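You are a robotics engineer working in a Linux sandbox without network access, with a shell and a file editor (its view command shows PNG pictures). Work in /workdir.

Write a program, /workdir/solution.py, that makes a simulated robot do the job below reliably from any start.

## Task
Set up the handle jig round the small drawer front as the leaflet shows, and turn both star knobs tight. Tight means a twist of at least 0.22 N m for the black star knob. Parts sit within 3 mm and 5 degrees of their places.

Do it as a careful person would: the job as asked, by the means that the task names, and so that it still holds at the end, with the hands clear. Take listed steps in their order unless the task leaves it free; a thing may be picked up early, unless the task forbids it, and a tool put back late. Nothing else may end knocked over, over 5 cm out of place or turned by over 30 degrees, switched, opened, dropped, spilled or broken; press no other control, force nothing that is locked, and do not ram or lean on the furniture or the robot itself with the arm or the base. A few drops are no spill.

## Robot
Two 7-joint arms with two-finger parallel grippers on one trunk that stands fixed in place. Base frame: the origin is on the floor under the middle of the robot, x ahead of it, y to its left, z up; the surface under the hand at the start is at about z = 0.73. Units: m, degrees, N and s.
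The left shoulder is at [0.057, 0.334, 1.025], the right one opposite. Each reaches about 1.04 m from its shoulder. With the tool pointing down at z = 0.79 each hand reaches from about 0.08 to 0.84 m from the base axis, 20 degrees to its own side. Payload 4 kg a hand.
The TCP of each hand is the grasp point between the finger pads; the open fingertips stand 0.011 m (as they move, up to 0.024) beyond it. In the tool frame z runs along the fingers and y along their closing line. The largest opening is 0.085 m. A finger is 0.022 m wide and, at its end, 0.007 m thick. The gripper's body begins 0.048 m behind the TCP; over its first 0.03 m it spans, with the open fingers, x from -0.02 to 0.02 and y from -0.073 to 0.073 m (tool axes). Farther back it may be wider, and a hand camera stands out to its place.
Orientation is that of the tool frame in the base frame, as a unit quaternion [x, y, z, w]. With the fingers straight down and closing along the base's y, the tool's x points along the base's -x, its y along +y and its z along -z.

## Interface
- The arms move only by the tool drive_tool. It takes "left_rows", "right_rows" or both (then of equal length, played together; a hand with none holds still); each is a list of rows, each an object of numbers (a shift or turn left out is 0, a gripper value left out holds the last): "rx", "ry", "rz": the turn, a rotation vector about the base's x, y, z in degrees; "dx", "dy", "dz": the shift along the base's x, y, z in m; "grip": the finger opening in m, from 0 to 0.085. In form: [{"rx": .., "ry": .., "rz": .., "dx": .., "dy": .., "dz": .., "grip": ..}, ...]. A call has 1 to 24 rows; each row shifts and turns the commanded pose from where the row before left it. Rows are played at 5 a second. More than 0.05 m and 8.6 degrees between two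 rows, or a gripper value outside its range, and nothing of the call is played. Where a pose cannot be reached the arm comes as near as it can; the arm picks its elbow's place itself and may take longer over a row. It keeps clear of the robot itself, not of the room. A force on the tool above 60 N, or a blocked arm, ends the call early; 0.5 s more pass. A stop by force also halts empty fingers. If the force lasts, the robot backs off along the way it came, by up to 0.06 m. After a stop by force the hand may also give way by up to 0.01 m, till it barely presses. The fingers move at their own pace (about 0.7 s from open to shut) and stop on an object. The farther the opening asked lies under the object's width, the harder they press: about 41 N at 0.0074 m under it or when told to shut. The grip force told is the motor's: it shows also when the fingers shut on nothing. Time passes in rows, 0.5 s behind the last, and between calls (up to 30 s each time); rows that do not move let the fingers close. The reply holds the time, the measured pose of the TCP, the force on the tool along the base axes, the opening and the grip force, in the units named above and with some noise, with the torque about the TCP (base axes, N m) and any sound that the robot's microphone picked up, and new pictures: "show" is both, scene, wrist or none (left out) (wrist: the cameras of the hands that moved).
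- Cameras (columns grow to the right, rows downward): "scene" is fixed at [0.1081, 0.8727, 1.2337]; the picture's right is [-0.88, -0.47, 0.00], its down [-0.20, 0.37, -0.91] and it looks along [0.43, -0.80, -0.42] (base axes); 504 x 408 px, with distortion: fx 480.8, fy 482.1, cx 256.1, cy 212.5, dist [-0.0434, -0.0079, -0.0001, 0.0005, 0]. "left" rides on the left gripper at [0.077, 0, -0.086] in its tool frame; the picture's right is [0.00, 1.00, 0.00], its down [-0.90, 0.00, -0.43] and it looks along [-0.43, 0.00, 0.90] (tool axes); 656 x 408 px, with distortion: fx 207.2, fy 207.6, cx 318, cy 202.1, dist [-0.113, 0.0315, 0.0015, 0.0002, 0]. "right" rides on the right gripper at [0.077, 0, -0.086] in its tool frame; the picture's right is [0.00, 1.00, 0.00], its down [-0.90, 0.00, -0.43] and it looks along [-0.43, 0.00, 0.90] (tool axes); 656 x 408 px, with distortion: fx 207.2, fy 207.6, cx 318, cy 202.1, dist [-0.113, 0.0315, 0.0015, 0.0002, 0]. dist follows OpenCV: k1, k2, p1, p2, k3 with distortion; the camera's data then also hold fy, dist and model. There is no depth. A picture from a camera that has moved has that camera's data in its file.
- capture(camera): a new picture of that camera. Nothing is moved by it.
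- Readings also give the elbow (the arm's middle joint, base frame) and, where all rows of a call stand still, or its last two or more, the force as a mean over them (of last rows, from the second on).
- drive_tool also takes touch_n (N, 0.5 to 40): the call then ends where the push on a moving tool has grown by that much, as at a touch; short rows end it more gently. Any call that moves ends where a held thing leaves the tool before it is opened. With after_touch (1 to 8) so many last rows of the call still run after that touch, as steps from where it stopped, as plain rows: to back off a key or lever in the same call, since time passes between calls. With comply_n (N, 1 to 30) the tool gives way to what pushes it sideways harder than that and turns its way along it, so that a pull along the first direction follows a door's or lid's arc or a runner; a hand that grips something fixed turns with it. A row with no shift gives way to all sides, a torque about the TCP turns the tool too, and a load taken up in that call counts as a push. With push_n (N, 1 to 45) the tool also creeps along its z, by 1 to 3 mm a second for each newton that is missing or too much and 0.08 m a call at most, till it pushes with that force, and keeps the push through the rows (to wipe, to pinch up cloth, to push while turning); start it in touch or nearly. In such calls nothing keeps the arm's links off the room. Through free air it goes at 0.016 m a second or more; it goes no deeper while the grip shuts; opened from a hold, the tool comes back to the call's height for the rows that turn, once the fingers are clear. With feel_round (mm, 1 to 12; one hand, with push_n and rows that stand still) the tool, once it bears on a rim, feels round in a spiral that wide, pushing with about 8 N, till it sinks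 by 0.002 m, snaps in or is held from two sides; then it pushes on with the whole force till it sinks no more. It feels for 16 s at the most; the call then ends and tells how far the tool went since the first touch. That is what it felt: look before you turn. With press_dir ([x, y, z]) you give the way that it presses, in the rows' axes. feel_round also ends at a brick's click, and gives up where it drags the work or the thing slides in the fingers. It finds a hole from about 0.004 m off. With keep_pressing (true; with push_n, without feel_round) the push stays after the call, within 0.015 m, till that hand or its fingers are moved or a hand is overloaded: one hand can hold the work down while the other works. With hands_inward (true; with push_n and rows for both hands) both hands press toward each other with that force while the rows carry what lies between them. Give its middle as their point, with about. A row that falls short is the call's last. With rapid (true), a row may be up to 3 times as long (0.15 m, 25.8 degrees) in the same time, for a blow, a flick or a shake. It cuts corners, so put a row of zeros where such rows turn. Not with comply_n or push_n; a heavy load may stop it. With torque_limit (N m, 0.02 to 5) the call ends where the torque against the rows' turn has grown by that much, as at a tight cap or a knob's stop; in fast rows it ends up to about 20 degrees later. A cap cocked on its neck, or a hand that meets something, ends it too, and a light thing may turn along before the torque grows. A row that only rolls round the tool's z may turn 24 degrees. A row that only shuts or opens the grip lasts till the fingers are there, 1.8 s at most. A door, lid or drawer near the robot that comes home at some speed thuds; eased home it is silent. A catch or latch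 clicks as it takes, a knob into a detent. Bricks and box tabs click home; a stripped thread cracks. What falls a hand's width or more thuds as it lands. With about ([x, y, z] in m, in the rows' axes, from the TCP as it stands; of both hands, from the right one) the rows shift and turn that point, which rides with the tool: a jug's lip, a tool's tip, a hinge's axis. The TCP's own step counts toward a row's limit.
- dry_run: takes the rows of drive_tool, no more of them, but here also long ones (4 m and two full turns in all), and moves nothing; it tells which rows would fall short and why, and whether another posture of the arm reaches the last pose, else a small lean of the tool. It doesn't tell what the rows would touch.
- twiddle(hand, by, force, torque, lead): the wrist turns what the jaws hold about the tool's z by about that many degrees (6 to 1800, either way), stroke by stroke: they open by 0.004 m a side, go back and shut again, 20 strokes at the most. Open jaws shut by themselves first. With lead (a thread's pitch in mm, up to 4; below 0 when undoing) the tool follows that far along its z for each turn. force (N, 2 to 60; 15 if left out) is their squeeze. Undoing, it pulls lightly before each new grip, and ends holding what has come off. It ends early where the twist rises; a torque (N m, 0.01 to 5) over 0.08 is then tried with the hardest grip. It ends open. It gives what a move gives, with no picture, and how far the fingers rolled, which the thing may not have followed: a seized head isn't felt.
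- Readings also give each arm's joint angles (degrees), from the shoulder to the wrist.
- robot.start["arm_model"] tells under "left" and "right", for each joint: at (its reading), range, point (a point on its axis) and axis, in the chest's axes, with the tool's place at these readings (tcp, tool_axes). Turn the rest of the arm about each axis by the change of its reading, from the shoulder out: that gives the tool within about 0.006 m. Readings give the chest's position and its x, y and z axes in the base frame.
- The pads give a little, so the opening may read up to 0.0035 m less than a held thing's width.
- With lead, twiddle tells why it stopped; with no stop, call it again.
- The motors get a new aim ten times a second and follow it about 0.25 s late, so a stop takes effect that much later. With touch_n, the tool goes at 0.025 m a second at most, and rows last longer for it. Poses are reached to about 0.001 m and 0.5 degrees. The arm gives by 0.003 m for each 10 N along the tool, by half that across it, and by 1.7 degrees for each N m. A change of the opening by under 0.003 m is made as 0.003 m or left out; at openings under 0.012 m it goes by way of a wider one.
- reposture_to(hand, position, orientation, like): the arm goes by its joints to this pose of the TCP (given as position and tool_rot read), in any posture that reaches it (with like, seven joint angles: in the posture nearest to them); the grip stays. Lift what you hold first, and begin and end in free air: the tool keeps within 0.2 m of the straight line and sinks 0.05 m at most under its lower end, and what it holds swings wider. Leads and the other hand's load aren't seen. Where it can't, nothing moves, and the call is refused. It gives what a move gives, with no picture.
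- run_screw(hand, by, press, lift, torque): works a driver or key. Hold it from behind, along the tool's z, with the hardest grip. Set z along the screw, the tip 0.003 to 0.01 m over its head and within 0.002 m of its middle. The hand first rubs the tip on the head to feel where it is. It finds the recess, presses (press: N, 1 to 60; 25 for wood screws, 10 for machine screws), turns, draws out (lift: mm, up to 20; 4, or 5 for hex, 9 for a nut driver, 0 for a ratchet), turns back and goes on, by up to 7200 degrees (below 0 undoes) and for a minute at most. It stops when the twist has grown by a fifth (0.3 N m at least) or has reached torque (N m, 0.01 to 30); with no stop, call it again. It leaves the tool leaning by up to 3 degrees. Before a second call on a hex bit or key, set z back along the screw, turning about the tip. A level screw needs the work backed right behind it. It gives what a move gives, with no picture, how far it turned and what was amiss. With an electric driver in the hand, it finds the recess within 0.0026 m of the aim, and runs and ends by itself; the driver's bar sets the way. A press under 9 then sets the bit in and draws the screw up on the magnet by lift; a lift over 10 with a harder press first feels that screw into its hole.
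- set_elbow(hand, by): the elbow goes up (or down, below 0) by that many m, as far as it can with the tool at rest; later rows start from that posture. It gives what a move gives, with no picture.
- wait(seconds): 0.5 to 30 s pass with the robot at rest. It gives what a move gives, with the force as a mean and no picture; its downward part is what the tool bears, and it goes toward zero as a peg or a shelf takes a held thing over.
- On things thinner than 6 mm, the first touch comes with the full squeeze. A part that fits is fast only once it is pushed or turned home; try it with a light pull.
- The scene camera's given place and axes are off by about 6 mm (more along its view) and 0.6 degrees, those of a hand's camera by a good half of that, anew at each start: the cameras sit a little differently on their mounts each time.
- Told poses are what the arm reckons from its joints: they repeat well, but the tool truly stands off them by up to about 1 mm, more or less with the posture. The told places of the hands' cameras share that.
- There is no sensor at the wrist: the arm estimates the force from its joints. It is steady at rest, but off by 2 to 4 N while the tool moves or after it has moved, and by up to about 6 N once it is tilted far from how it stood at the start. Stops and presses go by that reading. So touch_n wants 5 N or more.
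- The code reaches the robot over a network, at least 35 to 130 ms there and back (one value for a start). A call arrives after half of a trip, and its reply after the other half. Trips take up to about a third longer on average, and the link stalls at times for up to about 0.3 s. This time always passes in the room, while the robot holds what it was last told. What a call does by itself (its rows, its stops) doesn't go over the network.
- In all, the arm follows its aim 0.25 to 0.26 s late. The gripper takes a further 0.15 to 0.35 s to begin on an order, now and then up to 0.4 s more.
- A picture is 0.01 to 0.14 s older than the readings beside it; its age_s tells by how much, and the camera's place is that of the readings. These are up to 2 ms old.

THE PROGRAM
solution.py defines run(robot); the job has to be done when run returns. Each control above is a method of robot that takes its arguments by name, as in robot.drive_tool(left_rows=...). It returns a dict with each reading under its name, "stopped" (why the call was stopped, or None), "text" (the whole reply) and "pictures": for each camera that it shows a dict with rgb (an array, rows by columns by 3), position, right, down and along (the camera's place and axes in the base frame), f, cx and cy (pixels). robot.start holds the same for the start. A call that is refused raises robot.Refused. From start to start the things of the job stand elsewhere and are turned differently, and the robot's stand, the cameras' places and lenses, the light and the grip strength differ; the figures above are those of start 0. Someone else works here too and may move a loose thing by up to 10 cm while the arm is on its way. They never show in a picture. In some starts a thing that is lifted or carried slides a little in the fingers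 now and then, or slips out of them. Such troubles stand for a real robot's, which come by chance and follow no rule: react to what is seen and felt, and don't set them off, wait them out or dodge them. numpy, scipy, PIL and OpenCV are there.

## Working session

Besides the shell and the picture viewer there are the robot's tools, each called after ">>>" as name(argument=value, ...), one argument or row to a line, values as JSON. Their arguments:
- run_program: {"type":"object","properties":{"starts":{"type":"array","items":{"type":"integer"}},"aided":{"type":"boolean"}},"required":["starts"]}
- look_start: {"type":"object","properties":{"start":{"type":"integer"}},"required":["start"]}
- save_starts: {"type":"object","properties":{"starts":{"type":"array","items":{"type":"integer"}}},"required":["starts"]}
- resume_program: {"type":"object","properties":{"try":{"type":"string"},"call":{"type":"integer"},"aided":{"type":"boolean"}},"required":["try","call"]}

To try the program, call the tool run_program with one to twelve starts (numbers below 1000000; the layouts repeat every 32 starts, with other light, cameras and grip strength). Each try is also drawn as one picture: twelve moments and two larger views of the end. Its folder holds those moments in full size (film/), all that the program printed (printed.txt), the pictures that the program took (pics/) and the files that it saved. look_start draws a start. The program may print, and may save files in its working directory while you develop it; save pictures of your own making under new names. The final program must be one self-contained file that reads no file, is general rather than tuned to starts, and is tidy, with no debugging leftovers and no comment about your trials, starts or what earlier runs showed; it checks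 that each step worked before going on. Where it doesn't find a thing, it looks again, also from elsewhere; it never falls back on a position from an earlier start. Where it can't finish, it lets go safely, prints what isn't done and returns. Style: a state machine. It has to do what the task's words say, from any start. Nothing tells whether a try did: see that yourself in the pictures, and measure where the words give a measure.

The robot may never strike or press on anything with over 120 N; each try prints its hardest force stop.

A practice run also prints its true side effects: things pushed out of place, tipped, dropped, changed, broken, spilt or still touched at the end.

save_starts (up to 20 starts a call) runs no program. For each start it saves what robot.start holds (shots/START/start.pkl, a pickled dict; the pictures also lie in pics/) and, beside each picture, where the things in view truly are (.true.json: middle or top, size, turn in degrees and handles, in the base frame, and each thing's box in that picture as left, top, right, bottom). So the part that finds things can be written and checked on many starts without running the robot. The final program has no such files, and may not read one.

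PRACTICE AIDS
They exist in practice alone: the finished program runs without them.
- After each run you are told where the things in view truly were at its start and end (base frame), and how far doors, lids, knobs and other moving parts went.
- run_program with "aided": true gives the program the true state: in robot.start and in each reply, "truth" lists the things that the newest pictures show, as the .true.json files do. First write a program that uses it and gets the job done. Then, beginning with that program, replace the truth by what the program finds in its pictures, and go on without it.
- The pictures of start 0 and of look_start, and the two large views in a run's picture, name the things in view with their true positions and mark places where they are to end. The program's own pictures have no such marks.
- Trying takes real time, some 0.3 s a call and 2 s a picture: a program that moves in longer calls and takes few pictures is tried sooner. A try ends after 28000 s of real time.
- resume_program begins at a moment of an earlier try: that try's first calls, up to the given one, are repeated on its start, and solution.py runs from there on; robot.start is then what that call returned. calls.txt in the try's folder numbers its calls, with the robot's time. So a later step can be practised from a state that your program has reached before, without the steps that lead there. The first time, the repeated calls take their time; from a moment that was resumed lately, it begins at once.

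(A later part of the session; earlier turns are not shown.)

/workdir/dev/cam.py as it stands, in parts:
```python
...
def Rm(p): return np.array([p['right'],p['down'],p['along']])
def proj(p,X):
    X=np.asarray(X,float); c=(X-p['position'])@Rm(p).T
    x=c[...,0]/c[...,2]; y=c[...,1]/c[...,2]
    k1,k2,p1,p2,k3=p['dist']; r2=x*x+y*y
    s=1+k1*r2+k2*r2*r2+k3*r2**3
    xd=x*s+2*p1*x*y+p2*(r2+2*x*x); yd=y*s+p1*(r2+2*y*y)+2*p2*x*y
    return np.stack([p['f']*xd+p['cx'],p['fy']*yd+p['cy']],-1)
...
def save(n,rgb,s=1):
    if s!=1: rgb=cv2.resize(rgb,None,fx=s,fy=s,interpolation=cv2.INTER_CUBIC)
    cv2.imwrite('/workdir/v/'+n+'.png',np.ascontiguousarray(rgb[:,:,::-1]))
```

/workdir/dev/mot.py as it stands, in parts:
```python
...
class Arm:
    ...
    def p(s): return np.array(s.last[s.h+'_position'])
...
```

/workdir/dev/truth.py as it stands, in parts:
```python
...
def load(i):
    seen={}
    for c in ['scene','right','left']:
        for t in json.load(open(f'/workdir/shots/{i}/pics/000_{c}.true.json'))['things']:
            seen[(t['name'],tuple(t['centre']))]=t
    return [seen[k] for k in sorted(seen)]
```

```bash
cd /workdir && cat > dev/ba1.py <<'E'
import sys,glob; sys.path.insert(0,'/workdir/dev')
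from cam import *
from scipy.spatial.transform import Rotation as Rot
from scipy.optimize import least_squares
from scipy.ndimage import map_coordinates, gaussian_filter
np.set_printoptions(precision=4,suppress=True,linewidth=200)
L=pickle.load(open('/workdir/runs/005_start0/log.pkl','rb'))
def corr(p,c):
    q=dict(p); R=Rm(p); q['position']=p['position']+c[:3]@R
    R2=Rot.from_rotvec(c[3:6]).as_matrix().T@R
    q['right'],q['down'],q['along']=R2
    if len(c)>6:
        q['f']=p['f']+c[6]; q['fy']=p['fy']+c[6]; q['cx']=p['cx']+c[7]; q['cy']=p['cy']+c[8]; q['dist']=p['dist']+np.array([c[9],c[10],0,0,0])
    return q
# geometry g: dogs back x,y ; dogs end x,y ; r ; fence x,y,r ; screw x,y,r ; half x, half y
g0=np.array([.039,.055,0,.096,.009,-.039,.045,.006,.056,.136,.0035,.072,.15])
def model(g):
    a=np.linspace(0,2*np.pi,24,endpoint=False); c=np.c_[np.cos(a),np.sin(a),0*a]
    P=[];N=[];I=[]
    circ=[(g[0],g[1],g[4]),(g[0],-g[1],g[4]),(g[2],g[3],g[4]),(g[2],-g[3],g[4]),(g[5],g[6],g[7]),(g[5],-g[6],g[7])]+[(sx*g[8],sy*g[9],g[10]) for sx in(1,-1) for sy in (1,-1)]
    for k,(x,y,r) in enumerate(circ):
        P.append([x,y,0]+r*c); N.append(c); I+= [k]*len(a)
    t=np.linspace(-.95,.95,20)
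    for s in (1,-1):
        P.append(np.c_[s*g[11]+0*t,t*.15,0*t]); N.append(np.tile([-s,0,0],(20,1))); I+=[10]*20
        P.append(np.c_[t*.072,s*g[12]+0*t,0*t]); N.append(np.tile([0,-s,0],(20,1))); I+=[11]*20
    return np.vstack(P),np.vstack(N),np.array(I)
def place(P,b): return Rot.from_euler('z',b[3]).apply(P)+b[:3]
def measure(p,P,N,w):
    u=proj(p,P); T=np.cross([0,0,1.],N); t=proj(p,P+1e-4*T)-u; n=np.c_[t[:,1],-t[:,0]]; n/=np.linalg.norm(n,axis=1,keepdims=True)
    n*=np.sign(np.sum(n*(proj(p,P+1e-4*N)-u),1))[:,None]
    ts=np.arange(-w,w+.01,.25); S=u[:,None]+ts[None,:,None]*n[:,None]
    gray=p['rgb'].astype(float)@[.4,.4,.2]
    if GAM: gray=(gray/255)**2.2*255
    v=map_coordinates(gaussian_filter(gray,.6),[S[...,1],S[...,0]],order=3,mode='nearest')
    d=v[:,2:]-v[:,:-2]; k=np.clip(d.argmax(1),1,d.shape[1]-2); i=np.arange(len(k))
    a,b,c=d[i,k-1],d[i,k],d[i,k+1]; off=np.clip(.5*(a-c)/(a-2*b+c-1e-9),-1,1)
    tt=ts[1:-1][k]+off*.25
    cc=(P-p['position'])@Rm(p).T
    ok=(b>4)&(u[:,0]>8)&(u[:,0]<648)&(u[:,1]>8)&(u[:,1]<400)&(v[:,-1]>90)&(np.hypot(cc[:,0],cc[:,1])/cc[:,2]<1.7)&(cc[:,2]>0)
    ok&=~((u[:,1]>228)&((np.abs(u[:,0]-315)>68)|(u[:,1]>330)))
    return u+tt[:,None]*n,n,ok
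GAM=int(sys.argv[1]) if len(sys.argv)>1 else 0
res={}
for h,idx in (('right',[0,1,2,3,4,7,8,9,11,12]),('left',[18,19,20,21,22,23,16])):
    x=np.r_[.6,.06,.752,0,np.zeros(11),g0]
    for it,w in enumerate([8,6,4,3,2,2,2,2]):
        P,N,I=model(x[15:]); Pw=place(P,x[:4]); Nw=Rot.from_euler('z',x[3]).apply(N)
        M=[measure(corr(L[i]['pic'],x[4:15]),Pw,Nw,w) for i in idx]
        def f(x,split=False):
            Pw=place(model(x[15:])[0],x[:4]); r=[]
            for i,(u,n,ok) in zip(idx,M):
                r.append(np.sum((proj(corr(L[i]['pic'],x[4:15]),Pw)-u)*n,1)[ok])
            if split: return r
            return np.concatenate(r+[x[4:7]/.01,x[7:10]/.02,x[10:15]/np.array([1,1,1,.01,.01])*(100 if it<7 else .3),(x[15:]-g0)/(1e-5 if it<3 else .01)])
        s=least_squares(f,x,loss='soft_l1',f_scale=.3,x_scale='jac'); x=s.x
        if it>=6:
            print(h,'base',x[:4],'cam',x[4:7]*1e3,np.degrees(x[7:10]),x[10:15]); print('  geo',x[15:]*1e3); print('  mad',[round(float(np.median(np.abs(r))),2) for r in f(x,1)],[len(r) for r in f(x,1)])
        if it==6: res[h]=x[4:10].copy()
pickle.dump(res,open('/workdir/dev/cal0.pkl','wb'))
E
python3 dev/ba1.py 1; python3 dev/ba1.py 0
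```

```text
right base [ 0.5887  0.0599  0.7859 -0.0004] cam [  4.2574  15.4262 -29.5098] [-0.0232 -0.2147  0.3655] [-0.0002 -0.0005 -0.0001  0.      0.    ]
  geo [ 38.5143  55.1011   0.019   95.5964   9.2142 -38.9056  44.9028   6.1267  56.0489 135.1903   3.7967  71.7998 149.6547]
  mad [0.17, 0.12, 0.19, 0.15, 0.14, 0.36, 0.47, 0.35, 0.31, 0.16] [316, 299, 218, 266, 281, 84, 30, 91, 21, 123]
right base [ 0.5886  0.0599  0.7644 -0.0006] cam [ 3.7988  5.8759 -9.5212] [ 0.1728 -0.2499  0.3945] [-0.578  -0.5839 -0.9983  0.0009 -0.0006]
  geo [ 38.5177  55.1322   0.0383  95.641    9.2101 -38.8801  44.961    6.1439  56.0256 135.2417   3.7895  71.8363 149.6793]
  mad [0.13, 0.11, 0.16, 0.15, 0.12, 0.27, 0.25, 0.37, 0.14, 0.16] [316, 299, 218, 266, 281, 84, 69, 91, 57, 123]
left base [0.5895 0.0609 0.7551 0.0032] cam [ 3.5295 -3.6234 -3.7091] [-0.4551  0.0701 -0.5452] [ 0.0004 -0.0005 -0.0002 -0.     -0.0008]
  geo [ 38.442   55.064   -0.0865  95.6032   9.1432 -38.7565  45.0334   6.2181  56.0217 134.9655   3.7641  71.756  149.7885]
  mad [0.12, 0.22, 0.29, 0.21, 0.14, 0.13, 0.76] [203, 274, 182, 282, 244, 314, 40]
left base [0.5895 0.0608 0.7549 0.0034] cam [ 2.9165 -4.082  -4.0218] [-0.5092 -0.0216 -0.5278] [ 0.9991 -0.9144 -0.2131 -0.0016  0.0005]
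  geo [ 38.4501  54.9729  -0.0759  95.4825   9.1448 -38.7525  44.9633   6.2126  55.9886 134.777    3.7625  71.744  149.5803]
  mad [0.12, 0.2, 0.22, 0.19, 0.14, 0.15, 0.67] [203, 274, 182, 282, 244, 314, 40]
right base [ 0.5887  0.0599  0.7794 -0.0005] cam [  4.1872  12.5806 -23.5996] [-0.0293 -0.198   0.3724] [-0.0002 -0.0005 -0.0001  0.      0.    ]
  geo [ 38.5166  55.0812   0.0613  95.5731   8.9304 -38.9173  44.8838   5.7646  56.0022 135.1526   3.5683  71.9727 149.8322]
  mad [0.19, 0.15, 0.18, 0.16, 0.14, 0.3, 0.43, 0.39, 0.3, 0.28] [315, 299, 219, 266, 281, 84, 43, 95, 40, 123]
right base [ 0.5887  0.0599  0.7624 -0.0008] cam [ 3.7177  5.0038 -7.6468] [ 0.1567 -0.2344  0.4013] [-0.6555 -0.6033 -0.9297  0.001  -0.0006]
  geo [ 38.5327  55.1283   0.0662  95.6449   8.9309 -38.9113  44.9554   5.7903  55.99   135.2401   3.5535  72.0005 149.897 ]
  mad [0.14, 0.16, 0.17, 0.15, 0.13, 0.27, 0.23, 0.43, 0.17, 0.26] [315, 299, 219, 266, 281, 84, 96, 95, 64, 123]
left base [0.5895 0.0608 0.7552 0.0032] cam [ 3.5692 -3.6288 -3.7305] [-0.4582  0.0502 -0.5493] [ 0.0004 -0.0005 -0.0001 -0.     -0.0007]
  geo [ 38.4455  55.0609  -0.1119  95.6194   8.8346 -38.7888  45.025    5.9291  56.0029 134.9783   3.476   71.9621 149.9801]
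  mad [0.18, 0.26, 0.31, 0.25, 0.2, 0.16, 0.82] [202, 272, 182, 282, 244, 314, 40]
left base [0.5895 0.0608 0.7549 0.0034] cam [ 2.7637 -4.0445 -4.3008] [-0.6253 -0.0179 -0.5234] [ 1.4255 -1.0009  0.2558 -0.0031  0.0011]
  geo [ 38.4405  54.9586  -0.0706  95.4494   8.8348 -38.753   44.9298   5.9253  55.9441 134.7351   3.4707  71.9409 149.7173]
  mad [0.21, 0.24, 0.25, 0.23, 0.18, 0.18, 0.67] [202, 272, 182, 282, 244, 314, 40]
```

```bash
cd /workdir && cat > dev/mot.py <<'E'
import numpy as np, time, pickle
from scipy.spatial.transform import Rotation as Rot
np.set_printoptions(precision=4,suppress=True,linewidth=200)
DOWN=Rot.from_quat([0,1,0,0])
def ori(yaw=0,pitch=0,roll=0):
    # pitch>0: camera high
    return Rot.from_euler('z',yaw,degrees=True)*Rot.from_euler('y',pitch,degrees=True)*Rot.from_euler('x',roll,degrees=True)*DOWN
LOG=[]
def short(r):
    return ' | '.join(l for l in r['text'].split('\n') if not l.startswith(('left_','right_','chest','truth','t:')) and 'joints allow' not in l)[:600]
class Arm:
    def __init__(s,robot,h):
        s.r=robot; s.h=h; s.last=robot.start; s.sync()
    def sync(s): s.cp=s.p; s.cR=s.R
    @property
    def p(s): return np.array(s.last[s.h+'_position'])
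    @property
    def R(s): return Rot.from_quat(s.last[s.h+'_tool_rot'])
    @property
    def F(s): return np.array(s.last[s.h+'_contact_force'])
    @property
    def M(s): return np.array(s.last[s.h+'_moment'])
    @property
    def gap(s): return s.last[s.h+'_finger_gap']
    def say(s,tag):
        print(f"{tag}: t{s.last['t']} p",s.p,'err',(s.p-s.cp)*1e3,'rot',np.round((s.R*s.cR.inv()).as_rotvec(degrees=True),2),'F',s.F,'M',s.M,'gap',s.gap,s.last[s.h+'_grip_force'],'j',np.round(s.last[s.h+'_joint angles']).astype(int),short(s.last))
    def rows(s,rows,**k):
        s.last=s.r.drive_tool(**{s.h+'_rows':rows},**k)
        for r in rows:
            s.cp=s.cp+[r.get(a,0) for a in('dx','dy','dz')]; s.cR=Rot.from_rotvec([r.get(a,0) for a in('rx','ry','rz')],degrees=True)*s.cR
        if s.last['stopped'] or 'push_n' in k: s.sync()
        return s.last
    def go(s,p=None,R=None,grip=None,step=0.045,astep=8.,still=0,**k):
        p=s.cp if p is None else np.array(p,float); R=s.cR if R is None else R
        d=p-s.cp; rv=(R*s.cR.inv()).as_rotvec(degrees=True)
        n=int(max(1,np.ceil(np.linalg.norm(d)/step),np.ceil(np.linalg.norm(rv)/astep)))
        row=dict(zip(['dx','dy','dz','rx','ry','rz'],map(float,np.r_[d,rv]/n)))
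        if grip is not None: row['grip']=grip
        rows=[row]*n+[dict(dx=0)]*still
        while rows:
            kk=dict(k)
            if len(rows)>24: kk.pop('show',None)
            r=s.rows(rows[:24],**kk); rows=rows[24:]
            if r['stopped']: break
        return r
    def grip(s,g,**k): return s.rows([dict(grip=g),dict(dx=0)],**k)
    def home(s,p,yaw,like):
        s.last=s.r.reposture_to(hand=s.h,position=list(map(float,p)),orientation=list(map(float,ori(yaw).as_quat())),like=like); s.cp=np.array(p,float); s.cR=ori(yaw)
    def snap(s,tag):
        r=s.rows([dict(dx=0)],show='wrist')
        LOG.append(dict(tag=tag,hand=s.h,pic=r['pictures'][s.h],p=s.p,q=s.R.as_quat(),gap=s.gap,truth=r.get('truth')))
        pickle.dump(LOG,open('log.pkl','wb'))
        return r
E
cat dev/mot.py > solution.py; cat >> solution.py <<'E'
def run(robot):
    Rr=Arm(robot,'right'); L=Arm(robot,'left')
    Rr.home([0.42,-0.35,0.98],-90,[0,25,0,95,0,60,90]); Rr.say('home')
    L.home([0.42,0.35,0.98],90,[0,25,0,95,0,60,90]); L.say('home')
    L.go([0.33,0.15,0.80]); L.say('go')
    for i in range(3): L.rows([dict(dx=0)]); L.say('still')
    for d in (0.0003,0.0003,0.0003,-0.0003,-0.0003):
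        L.go(L.cp+[d,d,0]); L.say('small')
    for g in (0.085,0.066,0.056,0.04,0.03,0.02,0.0):
        L.go([0.33,0.15,0.762],grip=g,still=4); L.say('above')
        L.go([0.33,0.15,0.735],step=0.002,touch_n=6); L.say(f'touch {g}')
        L.last=robot.wait(seconds=0.5); L.say('  wait')
    L.go([0.33,0.15,0.83],grip=0.04)
    L.go([0.434,0.057,0.83],still=2); L.snap('above')
    L.go([0.434,0.057,0.775],still=2); L.snap('around'); L.say('around')
    for g in (0.0185,0.016,0.012,0.0):
        L.grip(g); L.say(f'grip {g}')
    L.snap('grip')
    L.go([0.434,0.057,0.83],still=2); L.snap('lift'); L.say('lift')
    h=np.array([0.6285,0.115,0])
    L.go(h+[0,0,0.83],still=2); L.snap('over'); L.say('over')
    L.go(h+[0,0,0.805],still=2); L.snap('over'); L.say('over')
    L.go(h+[0,0,0.775],step=0.002,touch_n=6); L.say('insert'); L.snap('in')
    L.grip(0.035); L.go(h+[0,0,0.83]); L.snap('after')
    # side views of the studs and parts
    L.go([0.59,0.17,0.85],grip=0.085,still=2); L.snap('stud')
    L.go([0.55,0.185,0.85],ori(30),still=2); L.snap('stud')
    L.go([0.59,0.18,0.85],ori(90,-25),still=2); L.snap('stud');L.say('')
    L.go([0.59,0.18,0.85],ori(90,25),still=2); L.snap('stud');L.say('')
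    L.go([0.59,0.1,0.85],ori(180,0),still=2); L.snap('stud');L.say('')
    L.go([0.59,0.1,0.85],ori(270,0),still=2); L.snap('stud');L.say('')
    L.go([0.59,0.1,0.85],ori(270,-25),still=2); L.snap('stud');L.say('')
    L.go([0.45,0.3,0.85],ori(270,0),still=2);L.say('')
    L.go([0.45,0.3,0.85],ori(180,0),still=2);L.say('')
    L.go([0.42,0.35,0.98],ori(90,0),still=2);L.say('')
E
```

```text
(no output)
```

>>> run_program(
  starts=[0],
)

```text
start 0: the program ran to its end; ended at 107 s after 70 calls; force stops 0; side effects: none; picture: runs/006_start0/film.png
truly, at the start (base frame, m): brass dog middle [0.433, 0.217, 0.747], turned 97.0 degrees; brass dog middle [0.355, 0.353, 0.747], turned -34.0 degrees; brass dog middle [0.746, 0.406, 0.747], turned -141.0 degrees; brass dog middle [0.434, 0.057, 0.747], turned -116.0 degrees; silver drill bush middle [0.456, 0.318, 0.741], turned 78.0 degrees; silver drill bush middle [0.455, 0.179, 0.741], turned 7.0 degrees; black drill bush middle [0.431, 0.27, 0.741], turned -174.0 degrees; small drawer front middle [0.46, -0.165, 0.739], turned -166.0 degrees; dowelled fence middle [0.603, -0.21, 0.749], turned -90.0 degrees; red guide bar middle [0.725, 0.06, 0.746], turned -90.0 degrees; spacer block middle [0.806, -0.317, 0.739], turned 66.0 degrees; thick washer middle [0.735, 0.355, 0.766], turned -90.0 degrees; spacer block middle [0.751, -0.136, 0.739], turned -57.0 degrees; thick washer middle [0.735, 0.295, 0.766], turned -90.0 degrees; black star knob middle [0.681, -0.138, 0.74], turned 97.0 degrees; black star knob middle [0.802, -0.254, 0.74], turned 76.0 degrees
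truly, at the end (base frame, m): brass dog middle [0.433, 0.217, 0.747], turned 97.0 degrees; brass dog middle [0.355, 0.353, 0.747], turned -34.0 degrees; brass dog middle [0.746, 0.406, 0.747], turned -141.0 degrees; brass dog middle [0.399, 0.069, 0.74], turned -108.0 degrees; silver drill bush middle [0.456, 0.318, 0.741], turned 78.0 degrees; silver drill bush middle [0.455, 0.179, 0.741], turned 7.0 degrees; black drill bush middle [0.431, 0.27, 0.741], turned -174.0 degrees; small drawer front middle [0.46, -0.165, 0.739], turned -166.0 degrees; dowelled fence middle [0.603, -0.21, 0.749], turned -90.0 degrees; red guide bar middle [0.725, 0.06, 0.746], turned -90.0 degrees; spacer block middle [0.806, -0.317, 0.739], turned 66.0 degrees; thick washer middle [0.735, 0.355, 0.766], turned -90.0 degrees; spacer block middle [0.751, -0.136, 0.739], turned -57.0 degrees; thick washer middle [0.735, 0.295, 0.766], turned -90.0 degrees; black star knob middle [0.681, -0.138, 0.74], turned 97.0 degrees; black star knob middle [0.802, -0.254, 0.74], turned 76.0 degrees
-11 102  13  36  43] 
grip 0.016: t57.5 p [0.4337 0.0576 0.775 ] err [-0.3  0.6  0. ] rot [ 0.08 -0.08  0.16] F [ 0.1  0.5 -1.6] M [ 0.01  0.04 -0.12] gap 0.0199 20.6 j [ 29  42 -11 102  13  36  43] 
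grip 0.012: t58.5 p [0.4337 0.0576 0.775 ] err [-0.3  0.6  0. ] rot [ 0.08 -0.08  0.16] F [ 0.1  0.5 -1.6] M [ 0.    0.04 -0.12] gap 0.0199 41.1 j [ 29  42 -11 102  13  36  43] 
grip 0.0: t59.4 p [0.4337 0.0576 0.775 ] err [-0.3  0.6  0. ] rot [ 0.08 -0.08  0.16] F [ 0.2  0.4 -1.5] M [ 0.02  0.04 -0.12] gap 0.0199 40.5 j [ 29  42 -11 102  13  36  43] 
lift: t62.1 p [0.4345 0.0581 0.8301] err [ 0.1  0.  -0.1] rot [0.   0.16 0.  ] F [-0.1 -1.5  0.7] M [0.38 0.03 0.07] gap 0.0 28.7 j [ 27  37 -13 100  11  44  44] 
over: t64.8 p [0.6283 0.1155 0.8299] err [-0.2  0.5 -0.1] rot [0.   0.16 0.  ] F [ 0.4 -0.3 -0.8] M [ 0.12  0.02 -0.05] gap 0.0 29.0 j [ 14  52 -14  66  12  63  62] 
over: t66.7 p [0.6285 0.115  0.8056] err [0.  0.  0.6] rot [0.   0.16 0.  ] F [ 0.7 -0.3 -0.4] M [0.17 0.21 0.09] gap 0.0 28.7 j [ 14  54 -13  67  12  60  62] 
insert: t70.5 p [0.6283 0.1151 0.778 ] err [-0.2  0.1  3. ] rot [0. 0. 0.] F [-0.5 -0.8  3.7] M [0.43 0.37 0.11] gap 0.0 28.6 j [ 14  56 -13  68  13  57  61] 
: t83.8 p [0.5894 0.1798 0.8495] err [-0.6 -0.2 -0.5] rot [0.08 0.08 0.02] F [ 0.8  0.6 -1.3] M [0.18 0.09 0.22] gap 0.0851 0.1 j [26 52 -4 69 26 74 51] 
: t86.9 p [0.5901 0.1798 0.8501] err [ 0.1 -0.2  0.1] rot [0.33 0.18 0.04] F [-0.5 -0.6  0.2] M [ 0.28 -0.11  0.11] gap 0.0851 0.1 j [-16  48 -32  85  -2  49  85] 
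: t91.1 p [0.5897 0.0992 0.8493] err [-0.3 -0.8 -0.7] rot [0. 0. 0.] F [ 1.3 -0.9 -0.7] M [0.25 0.1  0.15] gap 0.0851 0.1 j [ 29  46  11  74  -9  61 -17] 
: t95.2 p [0.5897 0.0996 0.8498] err [-0.3 -0.4 -0.2] rot [ 0.16 -0.32  0.  ] F [-0.2  0.1 -0.5] M [0.13 0.   0.06] gap 0.0851 0.2 j [ 40  49  33  74 -27  64 -95] 
: t97.7 p [0.5893 0.0997 0.8497] err [-0.7 -0.3 -0.3] rot [ 0.09 -0.13 -0.22] F [-1.  -0.1 -0.1] M [ 0.14 -0.13  0.19] gap 0.0851 0.0 j [ 22  45  19  85 -46  58 -70] 
: t99.9 p [0.4502 0.2989 0.8501] err [ 0.2 -1.1  0.1] rot [ 0. -0.  0.] F [-0.7 -1.1 -1.5] M [ 0.3  -0.14 -0.03] gap 0.0851 0.0 j [ 29  29  34 114 -24  43 -71] 
: t103.2 p [0.4501 0.2999 0.8498] err [ 0.1 -0.1 -0.2] rot [-0.11  0.11  0.  ] F [ 1.3 -0.6  0.2] M [ 0.28  0.12 -0.01] gap 0.0851 0.1 j [ 11  27   9 114  -6  40   2] 
: t106.6 p [0.4198 0.3497 0.9793] err [-0.2 -0.3 -0.7] rot [-0.32  0.16  0.  ] F [ 0.5 -1.3 -0.1] M [0.21 0.11 0.04] gap 0.0851 0.1 j [-12  12 -10 106   2  62  91]
```

```bash
cd /workdir && head -42 runs/006_start0/printed.txt; python3 - <<'E'
import sys,glob; sys.path.insert(0,'/workdir/dev')
from cam import *
L=pickle.load(open('/workdir/runs/006_start0/log.pkl','rb'))
ims=[l['pic']['rgb'] for l in L]
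save('o',np.vstack([np.hstack(ims[i*3:i*3+3]) for i in range(3)]))
E
```

```text
home: t3.4 p [ 0.42   -0.3495  0.9801] err [0.  0.5 0.1] rot [ 0.16  0.16 -0.16] F [-0.2  1.8  0.7] M [-0.13  0.07  0.13] gap 0.0851 0.0 j [ -9  12  -7 106   1  62  92] 
home: t7.0 p [0.4202 0.3506 0.9802] err [0.2 0.6 0.2] rot [0.08 0.08 0.16] F [ 0.7 -1.1  0. ] M [0.21 0.21 0.12] gap 0.0851 0.0 j [-10  12  -8 106   2  62  91] 
go: t9.1 p [0.3294 0.1497 0.8004] err [-0.6 -0.3  0.4] rot [0.16 0.16 0.08] F [-0.7  0.1 -0.3] M [ 0.2  -0.03  0.13] gap 0.0851 0.1 j [ 26  28  -9 128  11  25  45] 
still: t9.9 p [0.3293 0.1497 0.8004] err [-0.7 -0.3  0.4] rot [0.08 0.08 0.08] F [-0.5  0.  -0.4] M [ 0.21 -0.01  0.14] gap 0.0851 0.0 j [ 26  28 -10 128  11  25  45] 
still: t10.7 p [0.3294 0.1498 0.8004] err [-0.6 -0.2  0.4] rot [0.08 0.08 0.08] F [-0.6  0.1 -0.3] M [ 0.2  -0.03  0.13] gap 0.0851 0.0 j [ 26  28 -10 128  11  25  45] 
still: t11.4 p [0.3294 0.1498 0.8004] err [-0.6 -0.2  0.4] rot [0.08 0.08 0.08] F [-0.6  0.  -0.2] M [ 0.22 -0.01  0.13] gap 0.0851 0.0 j [ 26  28 -10 128  11  25  45] 
small: t12.2 p [0.3304 0.1503 0.8002] err [0.1 0.  0.2] rot [0.08 0.08 0.08] F [-1.  -0.1 -0.2] M [ 0.18 -0.09  0.13] gap 0.0851 0.1 j [ 26  28 -10 128  11  25  45] 
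small: t12.9 p [0.3303 0.1504 0.8001] err [-0.3 -0.2  0.1] rot [0.08 0.08 0.08] F [-0.9 -0.1 -0.2] M [ 0.18 -0.07  0.13] gap 0.0851 0.1 j [ 26  28 -10 128  11  25  45] 
small: t13.7 p [0.3304 0.1503 0.8001] err [-0.5 -0.6  0.1] rot [0.08 0.08 0.08] F [-0.9 -0.1 -0.3] M [ 0.18 -0.07  0.14] gap 0.0851 0.0 j [ 26  28 -10 128  11  25  45] 
small: t14.4 p [0.3304 0.1503 0.8001] err [-0.2 -0.3  0.1] rot [0.08 0.08 0.08] F [-0.9 -0.1 -0.2] M [ 0.18 -0.07  0.14] gap 0.0851 0.1 j [ 26  28 -10 128  11  25  45] 
small: t15.2 p [0.3304 0.1503 0.8001] err [0.1 0.  0.1] rot [0.08 0.08 0.08] F [-0.9 -0.1 -0.3] M [ 0.19 -0.06  0.13] gap 0.0851 0.0 j [ 26  28 -10 128  11  25  45] 
above: t16.7 p [0.3297 0.1498 0.7624] err [-0.3 -0.2  0.4] rot [0.08 0.08 0.08] F [ 0.2  0.5 -0.4] M [0.19 0.05 0.1 ] gap 0.0851 0.0 j [ 29  34  -7 129  13  17  43] 
touch 0.085: t20.1 p [0.3301 0.15   0.7407] err [0. 0. 0.] rot [0. 0. 0.] F [-1.3  0.2  0.4] M [ 0.31 -0.06  0.15] gap 0.0851 0.8 j [ 30  38  -5 130  14  13  42] stopped in row 14 (left hand): the force on the tool changed by as much as was asked; the commanded pose now lies on the row's line, as far along as the tool got
  wait: t21.2 p [0.3302 0.15   0.7407] err [0.1 0.  0. ] rot [0. 0. 0.] F [-1.3  0.  -0.2] M [ 0.32 -0.06  0.13] gap 0.0851 0.4 j [ 30  38  -5 130  14  13  42] 
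above: t22.7 p [0.3293 0.1502 0.7622] err [-0.7  0.2  0.2] rot [0. 0. 0.] F [ 0.3 -0.1 -1.6] M [0.15 0.05 0.19] gap 0.0664 0.0 j [ 29  34  -7 129  14  17  43] 
touch 0.066: t25.4 p [0.3302 0.1496 0.7473] err [0. 0. 0.] rot [0. 0. 0.] F [ 0.6 -0.6  0.2] M [0.27 0.1  0.17] gap 0.0664 0.5 j [ 30  37  -6 130  14  14  42] stopped in row 10 (left hand): the force on the tool changed by as much as was asked; the commanded pose now lies on the row's line, as far along as the tool got
  wait: t26.4 p [0.3302 0.1496 0.7473] err [0. 0. 0.] rot [0. 0. 0.] F [ 0.6 -0.6  0. ] M [0.29 0.12 0.16] gap 0.0664 0.1 j [ 30  37  -6 130  14  14  42] 
above: t28.0 p [0.3297 0.1503 0.7618] err [-0.3  0.3 -0.2] rot [0. 0. 0.] F [ 1.  -1.2 -1.6] M [0.3  0.18 0.1 ] gap 0.0563 0.0 j [ 28  34  -7 129  14  17  43] 
touch 0.056: t30.2 p [0.3299 0.1499 0.7496] err [0. 0. 0.] rot [0. 0. 0.] F [ 0.4 -0.7 -0.3] M [0.18 0.08 0.12] gap 0.0563 0.0 j [ 29  36  -6 130  14  14  42] stopped in row 8 (left hand): the force on the tool changed by as much as was asked; the commanded pose now lies on the row's line, as far along as the tool got
  wait: t31.2 p [0.3298 0.15   0.7496] err [-0.1  0.1  0. ] rot [0. 0. 0.] F [ 0.4 -0.6 -0.4] M [0.18 0.09 0.12] gap 0.0563 0.0 j [ 29  36  -6 130  14  14  42] 
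above: t32.8 p [0.3293 0.1505 0.762 ] err [-0.7  0.5  0. ] rot [0. 0. 0.] F [ 1.7 -0.8 -1.2] M [0.31 0.35 0.03] gap 0.0403 0.0 j [ 28  34  -7 129  14  17  43] 
touch 0.04: t34.9 p [0.3295 0.1497 0.7521] err [0. 0. 0.] rot [0. 0. 0.] F [ 0.5  0.  -0.4] M [0.15 0.31 0.14] gap 0.0403 0.0 j [ 29  36  -6 130  14  15  42] stopped in row 8 (left hand): the force on the tool changed by as much as was asked; the commanded pose now lies on the row's line, as far along as the tool got
  wait: t35.9 p [0.3296 0.1498 0.7521] err [0.1 0.1 0. ] rot [-0.   -0.    0.08] F [ 0.6 -0.1 -0.6] M [0.2  0.31 0.15] gap 0.0403 0.2 j [ 29  36  -6 130  14  15  42] 
above: t37.5 p [0.3299 0.1507 0.7623] err [-0.1  0.7  0.3] rot [-0.   -0.    0.08] F [ 0.1  0.  -2.9] M [0.07 0.18 0.17] gap 0.0305 0.1 j [ 28  34  -7 129  14  17  42] 
touch 0.03: t39.3 p [0.3296 0.1502 0.7535] err [0. 0. 0.] rot [0. 0. 0.] F [-0.1  0.1 -1. ] M [ 0.16 -0.01  0.26] gap 0.0305 0.1 j [ 29  36  -6 130  14  15  42] stopped in row 6 (left hand): the force on the tool changed by as much as was asked; the commanded pose now lies on the row's line, as far along as the tool got
  wait: t40.3 p [0.3298 0.1501 0.7535] err [ 0.2 -0.1  0. ] rot [0. 0. 0.] F [-0.1  0.1 -1.2] M [ 0.16 -0.02  0.26] gap 0.0305 0.0 j [ 29  36  -6 130  14  15  42] 
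above: t41.9 p [0.3299 0.1502 0.7616] err [-0.1  0.2 -0.4] rot [0. 0. 0.] F [ 0.2 -0.4 -1.3] M [0.23 0.07 0.2 ] gap 0.0204 0.1 j [ 28  35  -7 129  14  17  42] 
touch 0.02: t43.8 p [0.3301 0.1499 0.7541] err [0. 0. 0.] rot [0. 0. 0.] F [-0.1 -0.4 -0.3] M [0.29 0.06 0.25] gap 0.0204 0.1 j [ 29  36  -6 130  14  15  42] stopped in row 7 (left hand): the force on the tool changed by as much as was asked; the commanded pose now lies on the row's line, as far along as the tool got
  wait: t44.8 p [0.3302 0.15   0.7541] err [0.1 0.1 0. ] rot [0. 0. 0.] F [ 0.  -0.4 -0.8] M [0.3  0.08 0.25] gap 0.0204 0.1 j [ 29  36  -6 130  14  15  42] 
above: t46.4 p [0.3304 0.1504 0.7622] err [0.4 0.4 0.2] rot [0. 0. 0.] F [ 0.6 -0.9 -2.2] M [0.3  0.16 0.17] gap 0.0 30.0 j [ 28  34  -7 129  14  17  42] 
touch 0.0: t48.1 p [0.3301 0.15   0.754 ] err [0. 0. 0.] rot [0. 0. 0.] F [ 0.6 -2.  -0.4] M [0.55 0.01 0.16] gap 0.0 29.5 j [ 29  36  -6 130  15  15  42] stopped in row 6 (left hand): the force on the tool changed by as much as was asked; the commanded pose now lies on the row's line, as far along as the tool got
  wait: t49.2 p [0.3302 0.1501 0.754 ] err [0.1 0.1 0. ] rot [0. 0. 0.] F [ 0.7 -1.9 -0.8] M [0.55 0.04 0.17] gap 0.0 29.7 j [ 29  36  -6 130  15  15  42] 
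around: t54.7 p [0.4337 0.0576 0.775 ] err [-0.3  0.6  0. ] rot [ 0.08 -0.08 -0.  ] F [ 0.1  0.5 -1.5] M [ 0.02  0.05 -0.09] gap 0.04 0.1 j [ 29  42 -11 102  13  36  43] 
grip 0.0185: t56.1 p [0.4337 0.0576 0.775 ] err [-0.3  0.6  0. ] rot [ 0.08 -0.08  0.16] F [ 0.   0.5 -1.5] M [ 0.02  0.04 -0.12] gap 0.0199 33.3 j [ 29  42 -11 102  13  36  43] 
grip 0.016: t57.5 p [0.4337 0.0576 0.775 ] err [-0.3  0.6  0. ] rot [ 0.08 -0.08  0.16] F [ 0.1  0.5 -1.6] M [ 0.01  0.04 -0.12] gap 0.0199 20.6 j [ 29  42 -11 102  13  36  43] 
grip 0.012: t58.5 p [0.4337 0.0576 0.775 ] err [-0.3  0.6  0. ] rot [ 0.08 -0.08  0.16] F [ 0.1  0.5 -1.6] M [ 0.    0.04 -0.12] gap 0.0199 41.1 j [ 29  42 -11 102  13  36  43] 
grip 0.0: t59.4 p [0.4337 0.0576 0.775 ] err [-0.3  0.6  0. ] rot [ 0.08 -0.08  0.16] F [ 0.2  0.4 -1.5] M [ 0.02  0.04 -0.12] gap 0.0199 40.5 j [ 29  42 -11 102  13  36  43] 
lift: t62.1 p [0.4345 0.0581 0.8301] err [ 0.1  0.  -0.1] rot [0.   0.16 0.  ] F [-0.1 -1.5  0.7] M [0.38 0.03 0.07] gap 0.0 28.7 j [ 27  37 -13 100  11  44  44] 
over: t64.8 p [0.6283 0.1155 0.8299] err [-0.2  0.5 -0.1] rot [0.   0.16 0.  ] F [ 0.4 -0.3 -0.8] M [ 0.12  0.02 -0.05] gap 0.0 29.0 j [ 14  52 -14  66  12  63  62] 
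over: t66.7 p [0.6285 0.115  0.8056] err [0.  0.  0.6] rot [0.   0.16 0.  ] F [ 0.7 -0.3 -0.4] M [0.17 0.21 0.09] gap 0.0 28.7 j [ 14  54 -13  67  12  60  62] 
insert: t70.5 p [0.6283 0.1151 0.778 ] err [-0.2  0.1  3. ] rot [0. 0. 0.] F [-0.5 -0.8  3.7] M [0.43 0.37 0.11] gap 0.0 28.6 j [ 14  56 -13  68  13  57  61] 
: t83.8 p [0.5894 0.1798 0.8495] err [-0.6 -0.2 -0.5] rot [0.08 0.08 0.02] F [ 0.8  0.6 -1.3] M [0.18 0.09 0.22] gap 0.0851 0.1 j [26 52 -4 69 26 74 51] 
```

View /workdir/v/o.png

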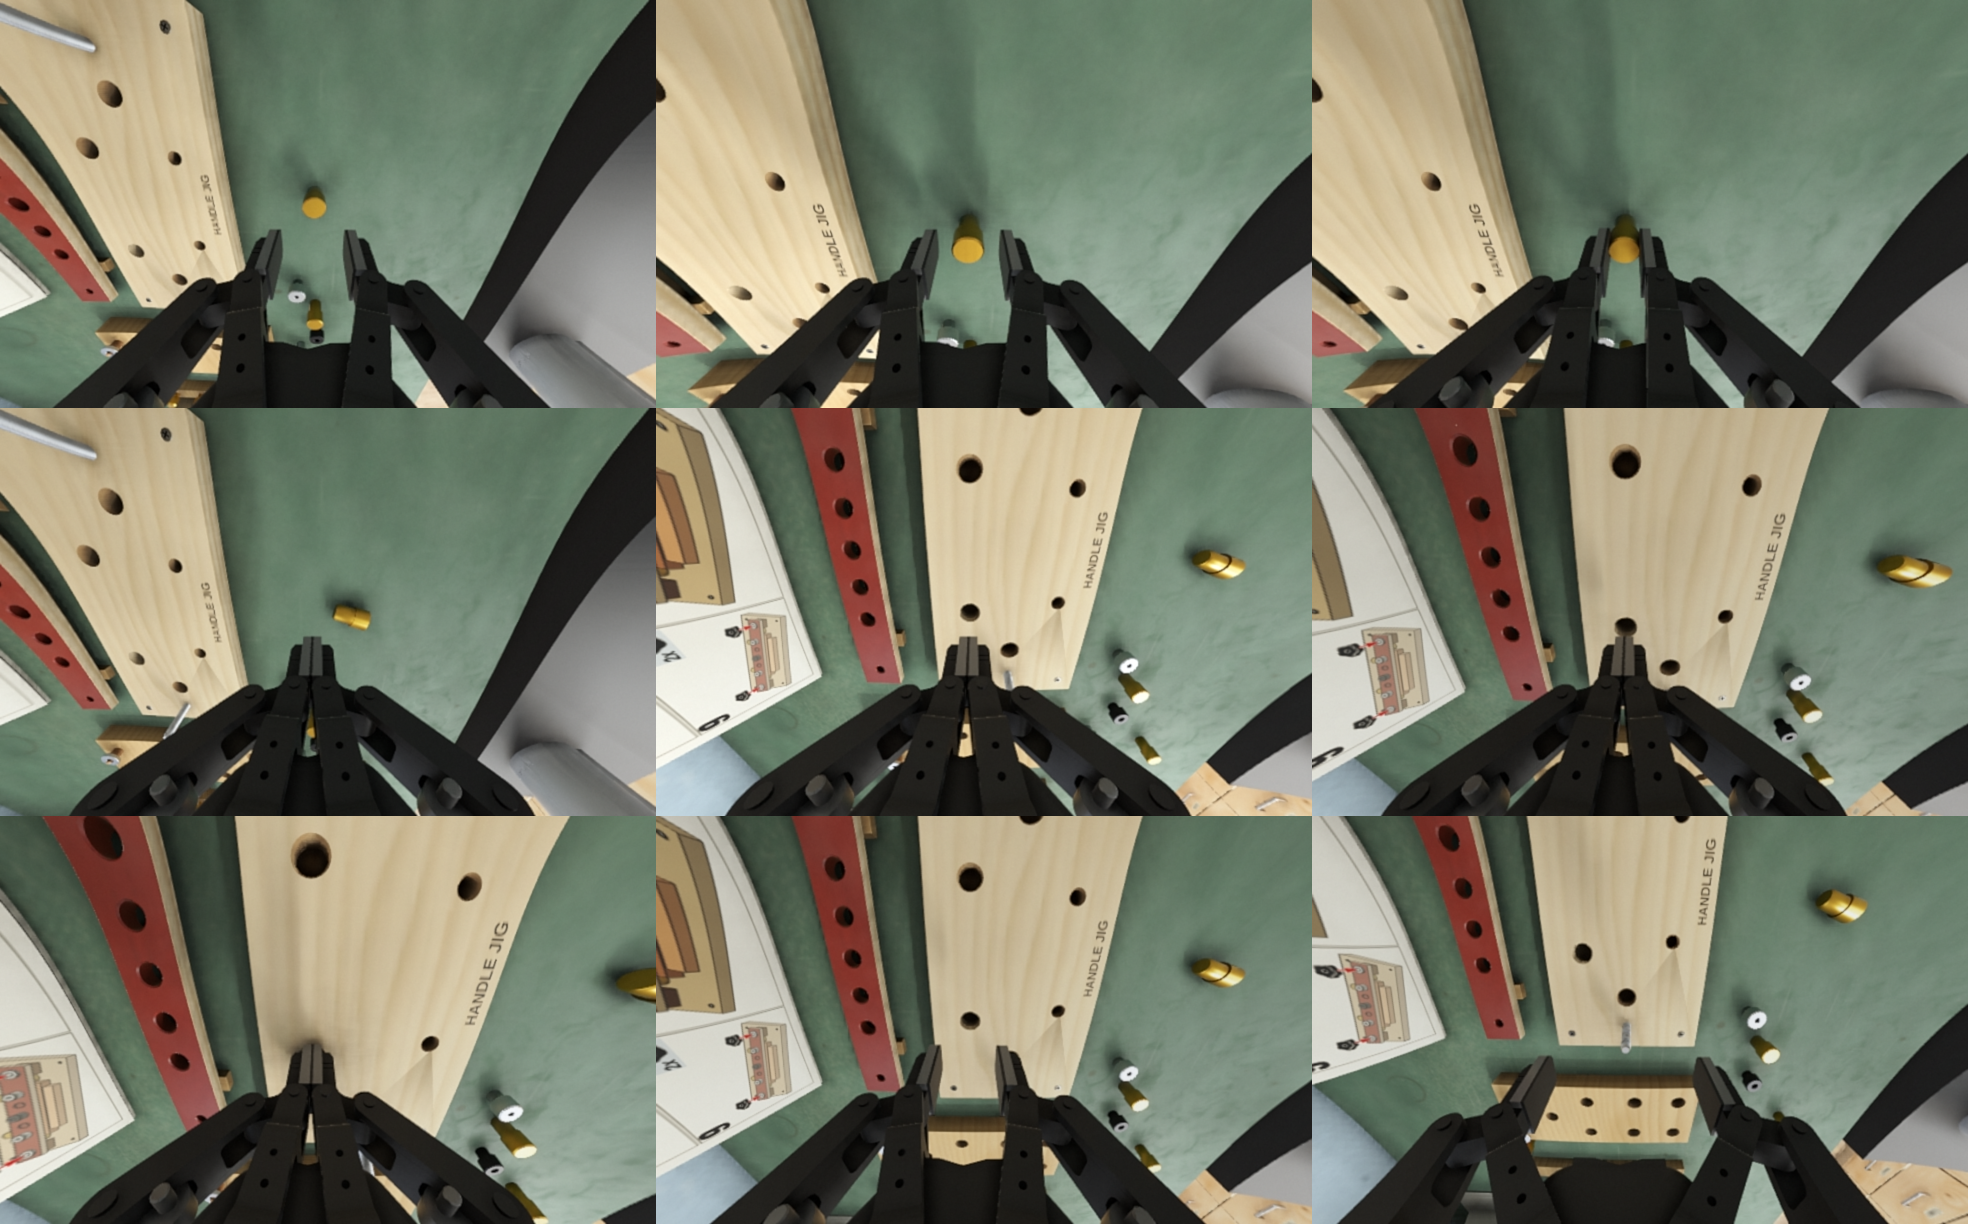

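```bash
cd /workdir && cat dev/mot.py > solution.py; cat >> solution.py <<'E'
def things(robot,name):
    return [t for t in robot.start['truth'] if name in t['name'] and not t['tilt']]
def run(robot):
    Rr=Arm(robot,'right'); L=Arm(robot,'left')
    print(type(robot.start['truth']))
    Rr.home([0.42,-0.35,0.98],-90,[0,25,0,95,0,60,90])
    L.home([0.42,0.35,0.98],90,[0,25,0,95,0,60,90])
    T=[t for t in things(robot,'dog')+things(robot,'bush') if t['centre'][0]<0.50 and t['centre'][1]<0.4]
    for t in T:
        c=np.array(t['centre']); z=t['foot_top_z'][1]+0.024-0.012
        L.go([c[0],c[1],0.83],ori(120),grip=0.034)
        for rep in range(3):
            L.go([c[0],c[1],z],step=0.02)
            L.grip(0.0); g0=L.gap; gs=[]
            if g0<0.01: print('missed',t['name'],c); L.grip(0.034); L.go([c[0],c[1],0.83]); break
            for p in ([0,0,0.01],[0,0,0.06],[0.1,0,0.06],[0,0,0.06],[0,0,0.01]):
                L.go(np.array([c[0],c[1],z])+p,step=0.02); gs.append(L.gap)
                if L.gap<0.01: break
            if L.gap<0.01:
                print(t['name'],c,rep,g0,gs,'LOST',L.last['t'],short(L.last)); L.grip(0.034); L.go([c[0],c[1],0.83]); break
            L.go([c[0],c[1],z-0.004],step=0.002,touch_n=5)
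            print(t['name'],c,rep,g0,gs,'touch at',round((L.p[2]-z)*1e3,1),L.last['t'])
            L.grip(0.034); L.go([c[0],c[1],0.83])
E
```

```text
(no output)
```

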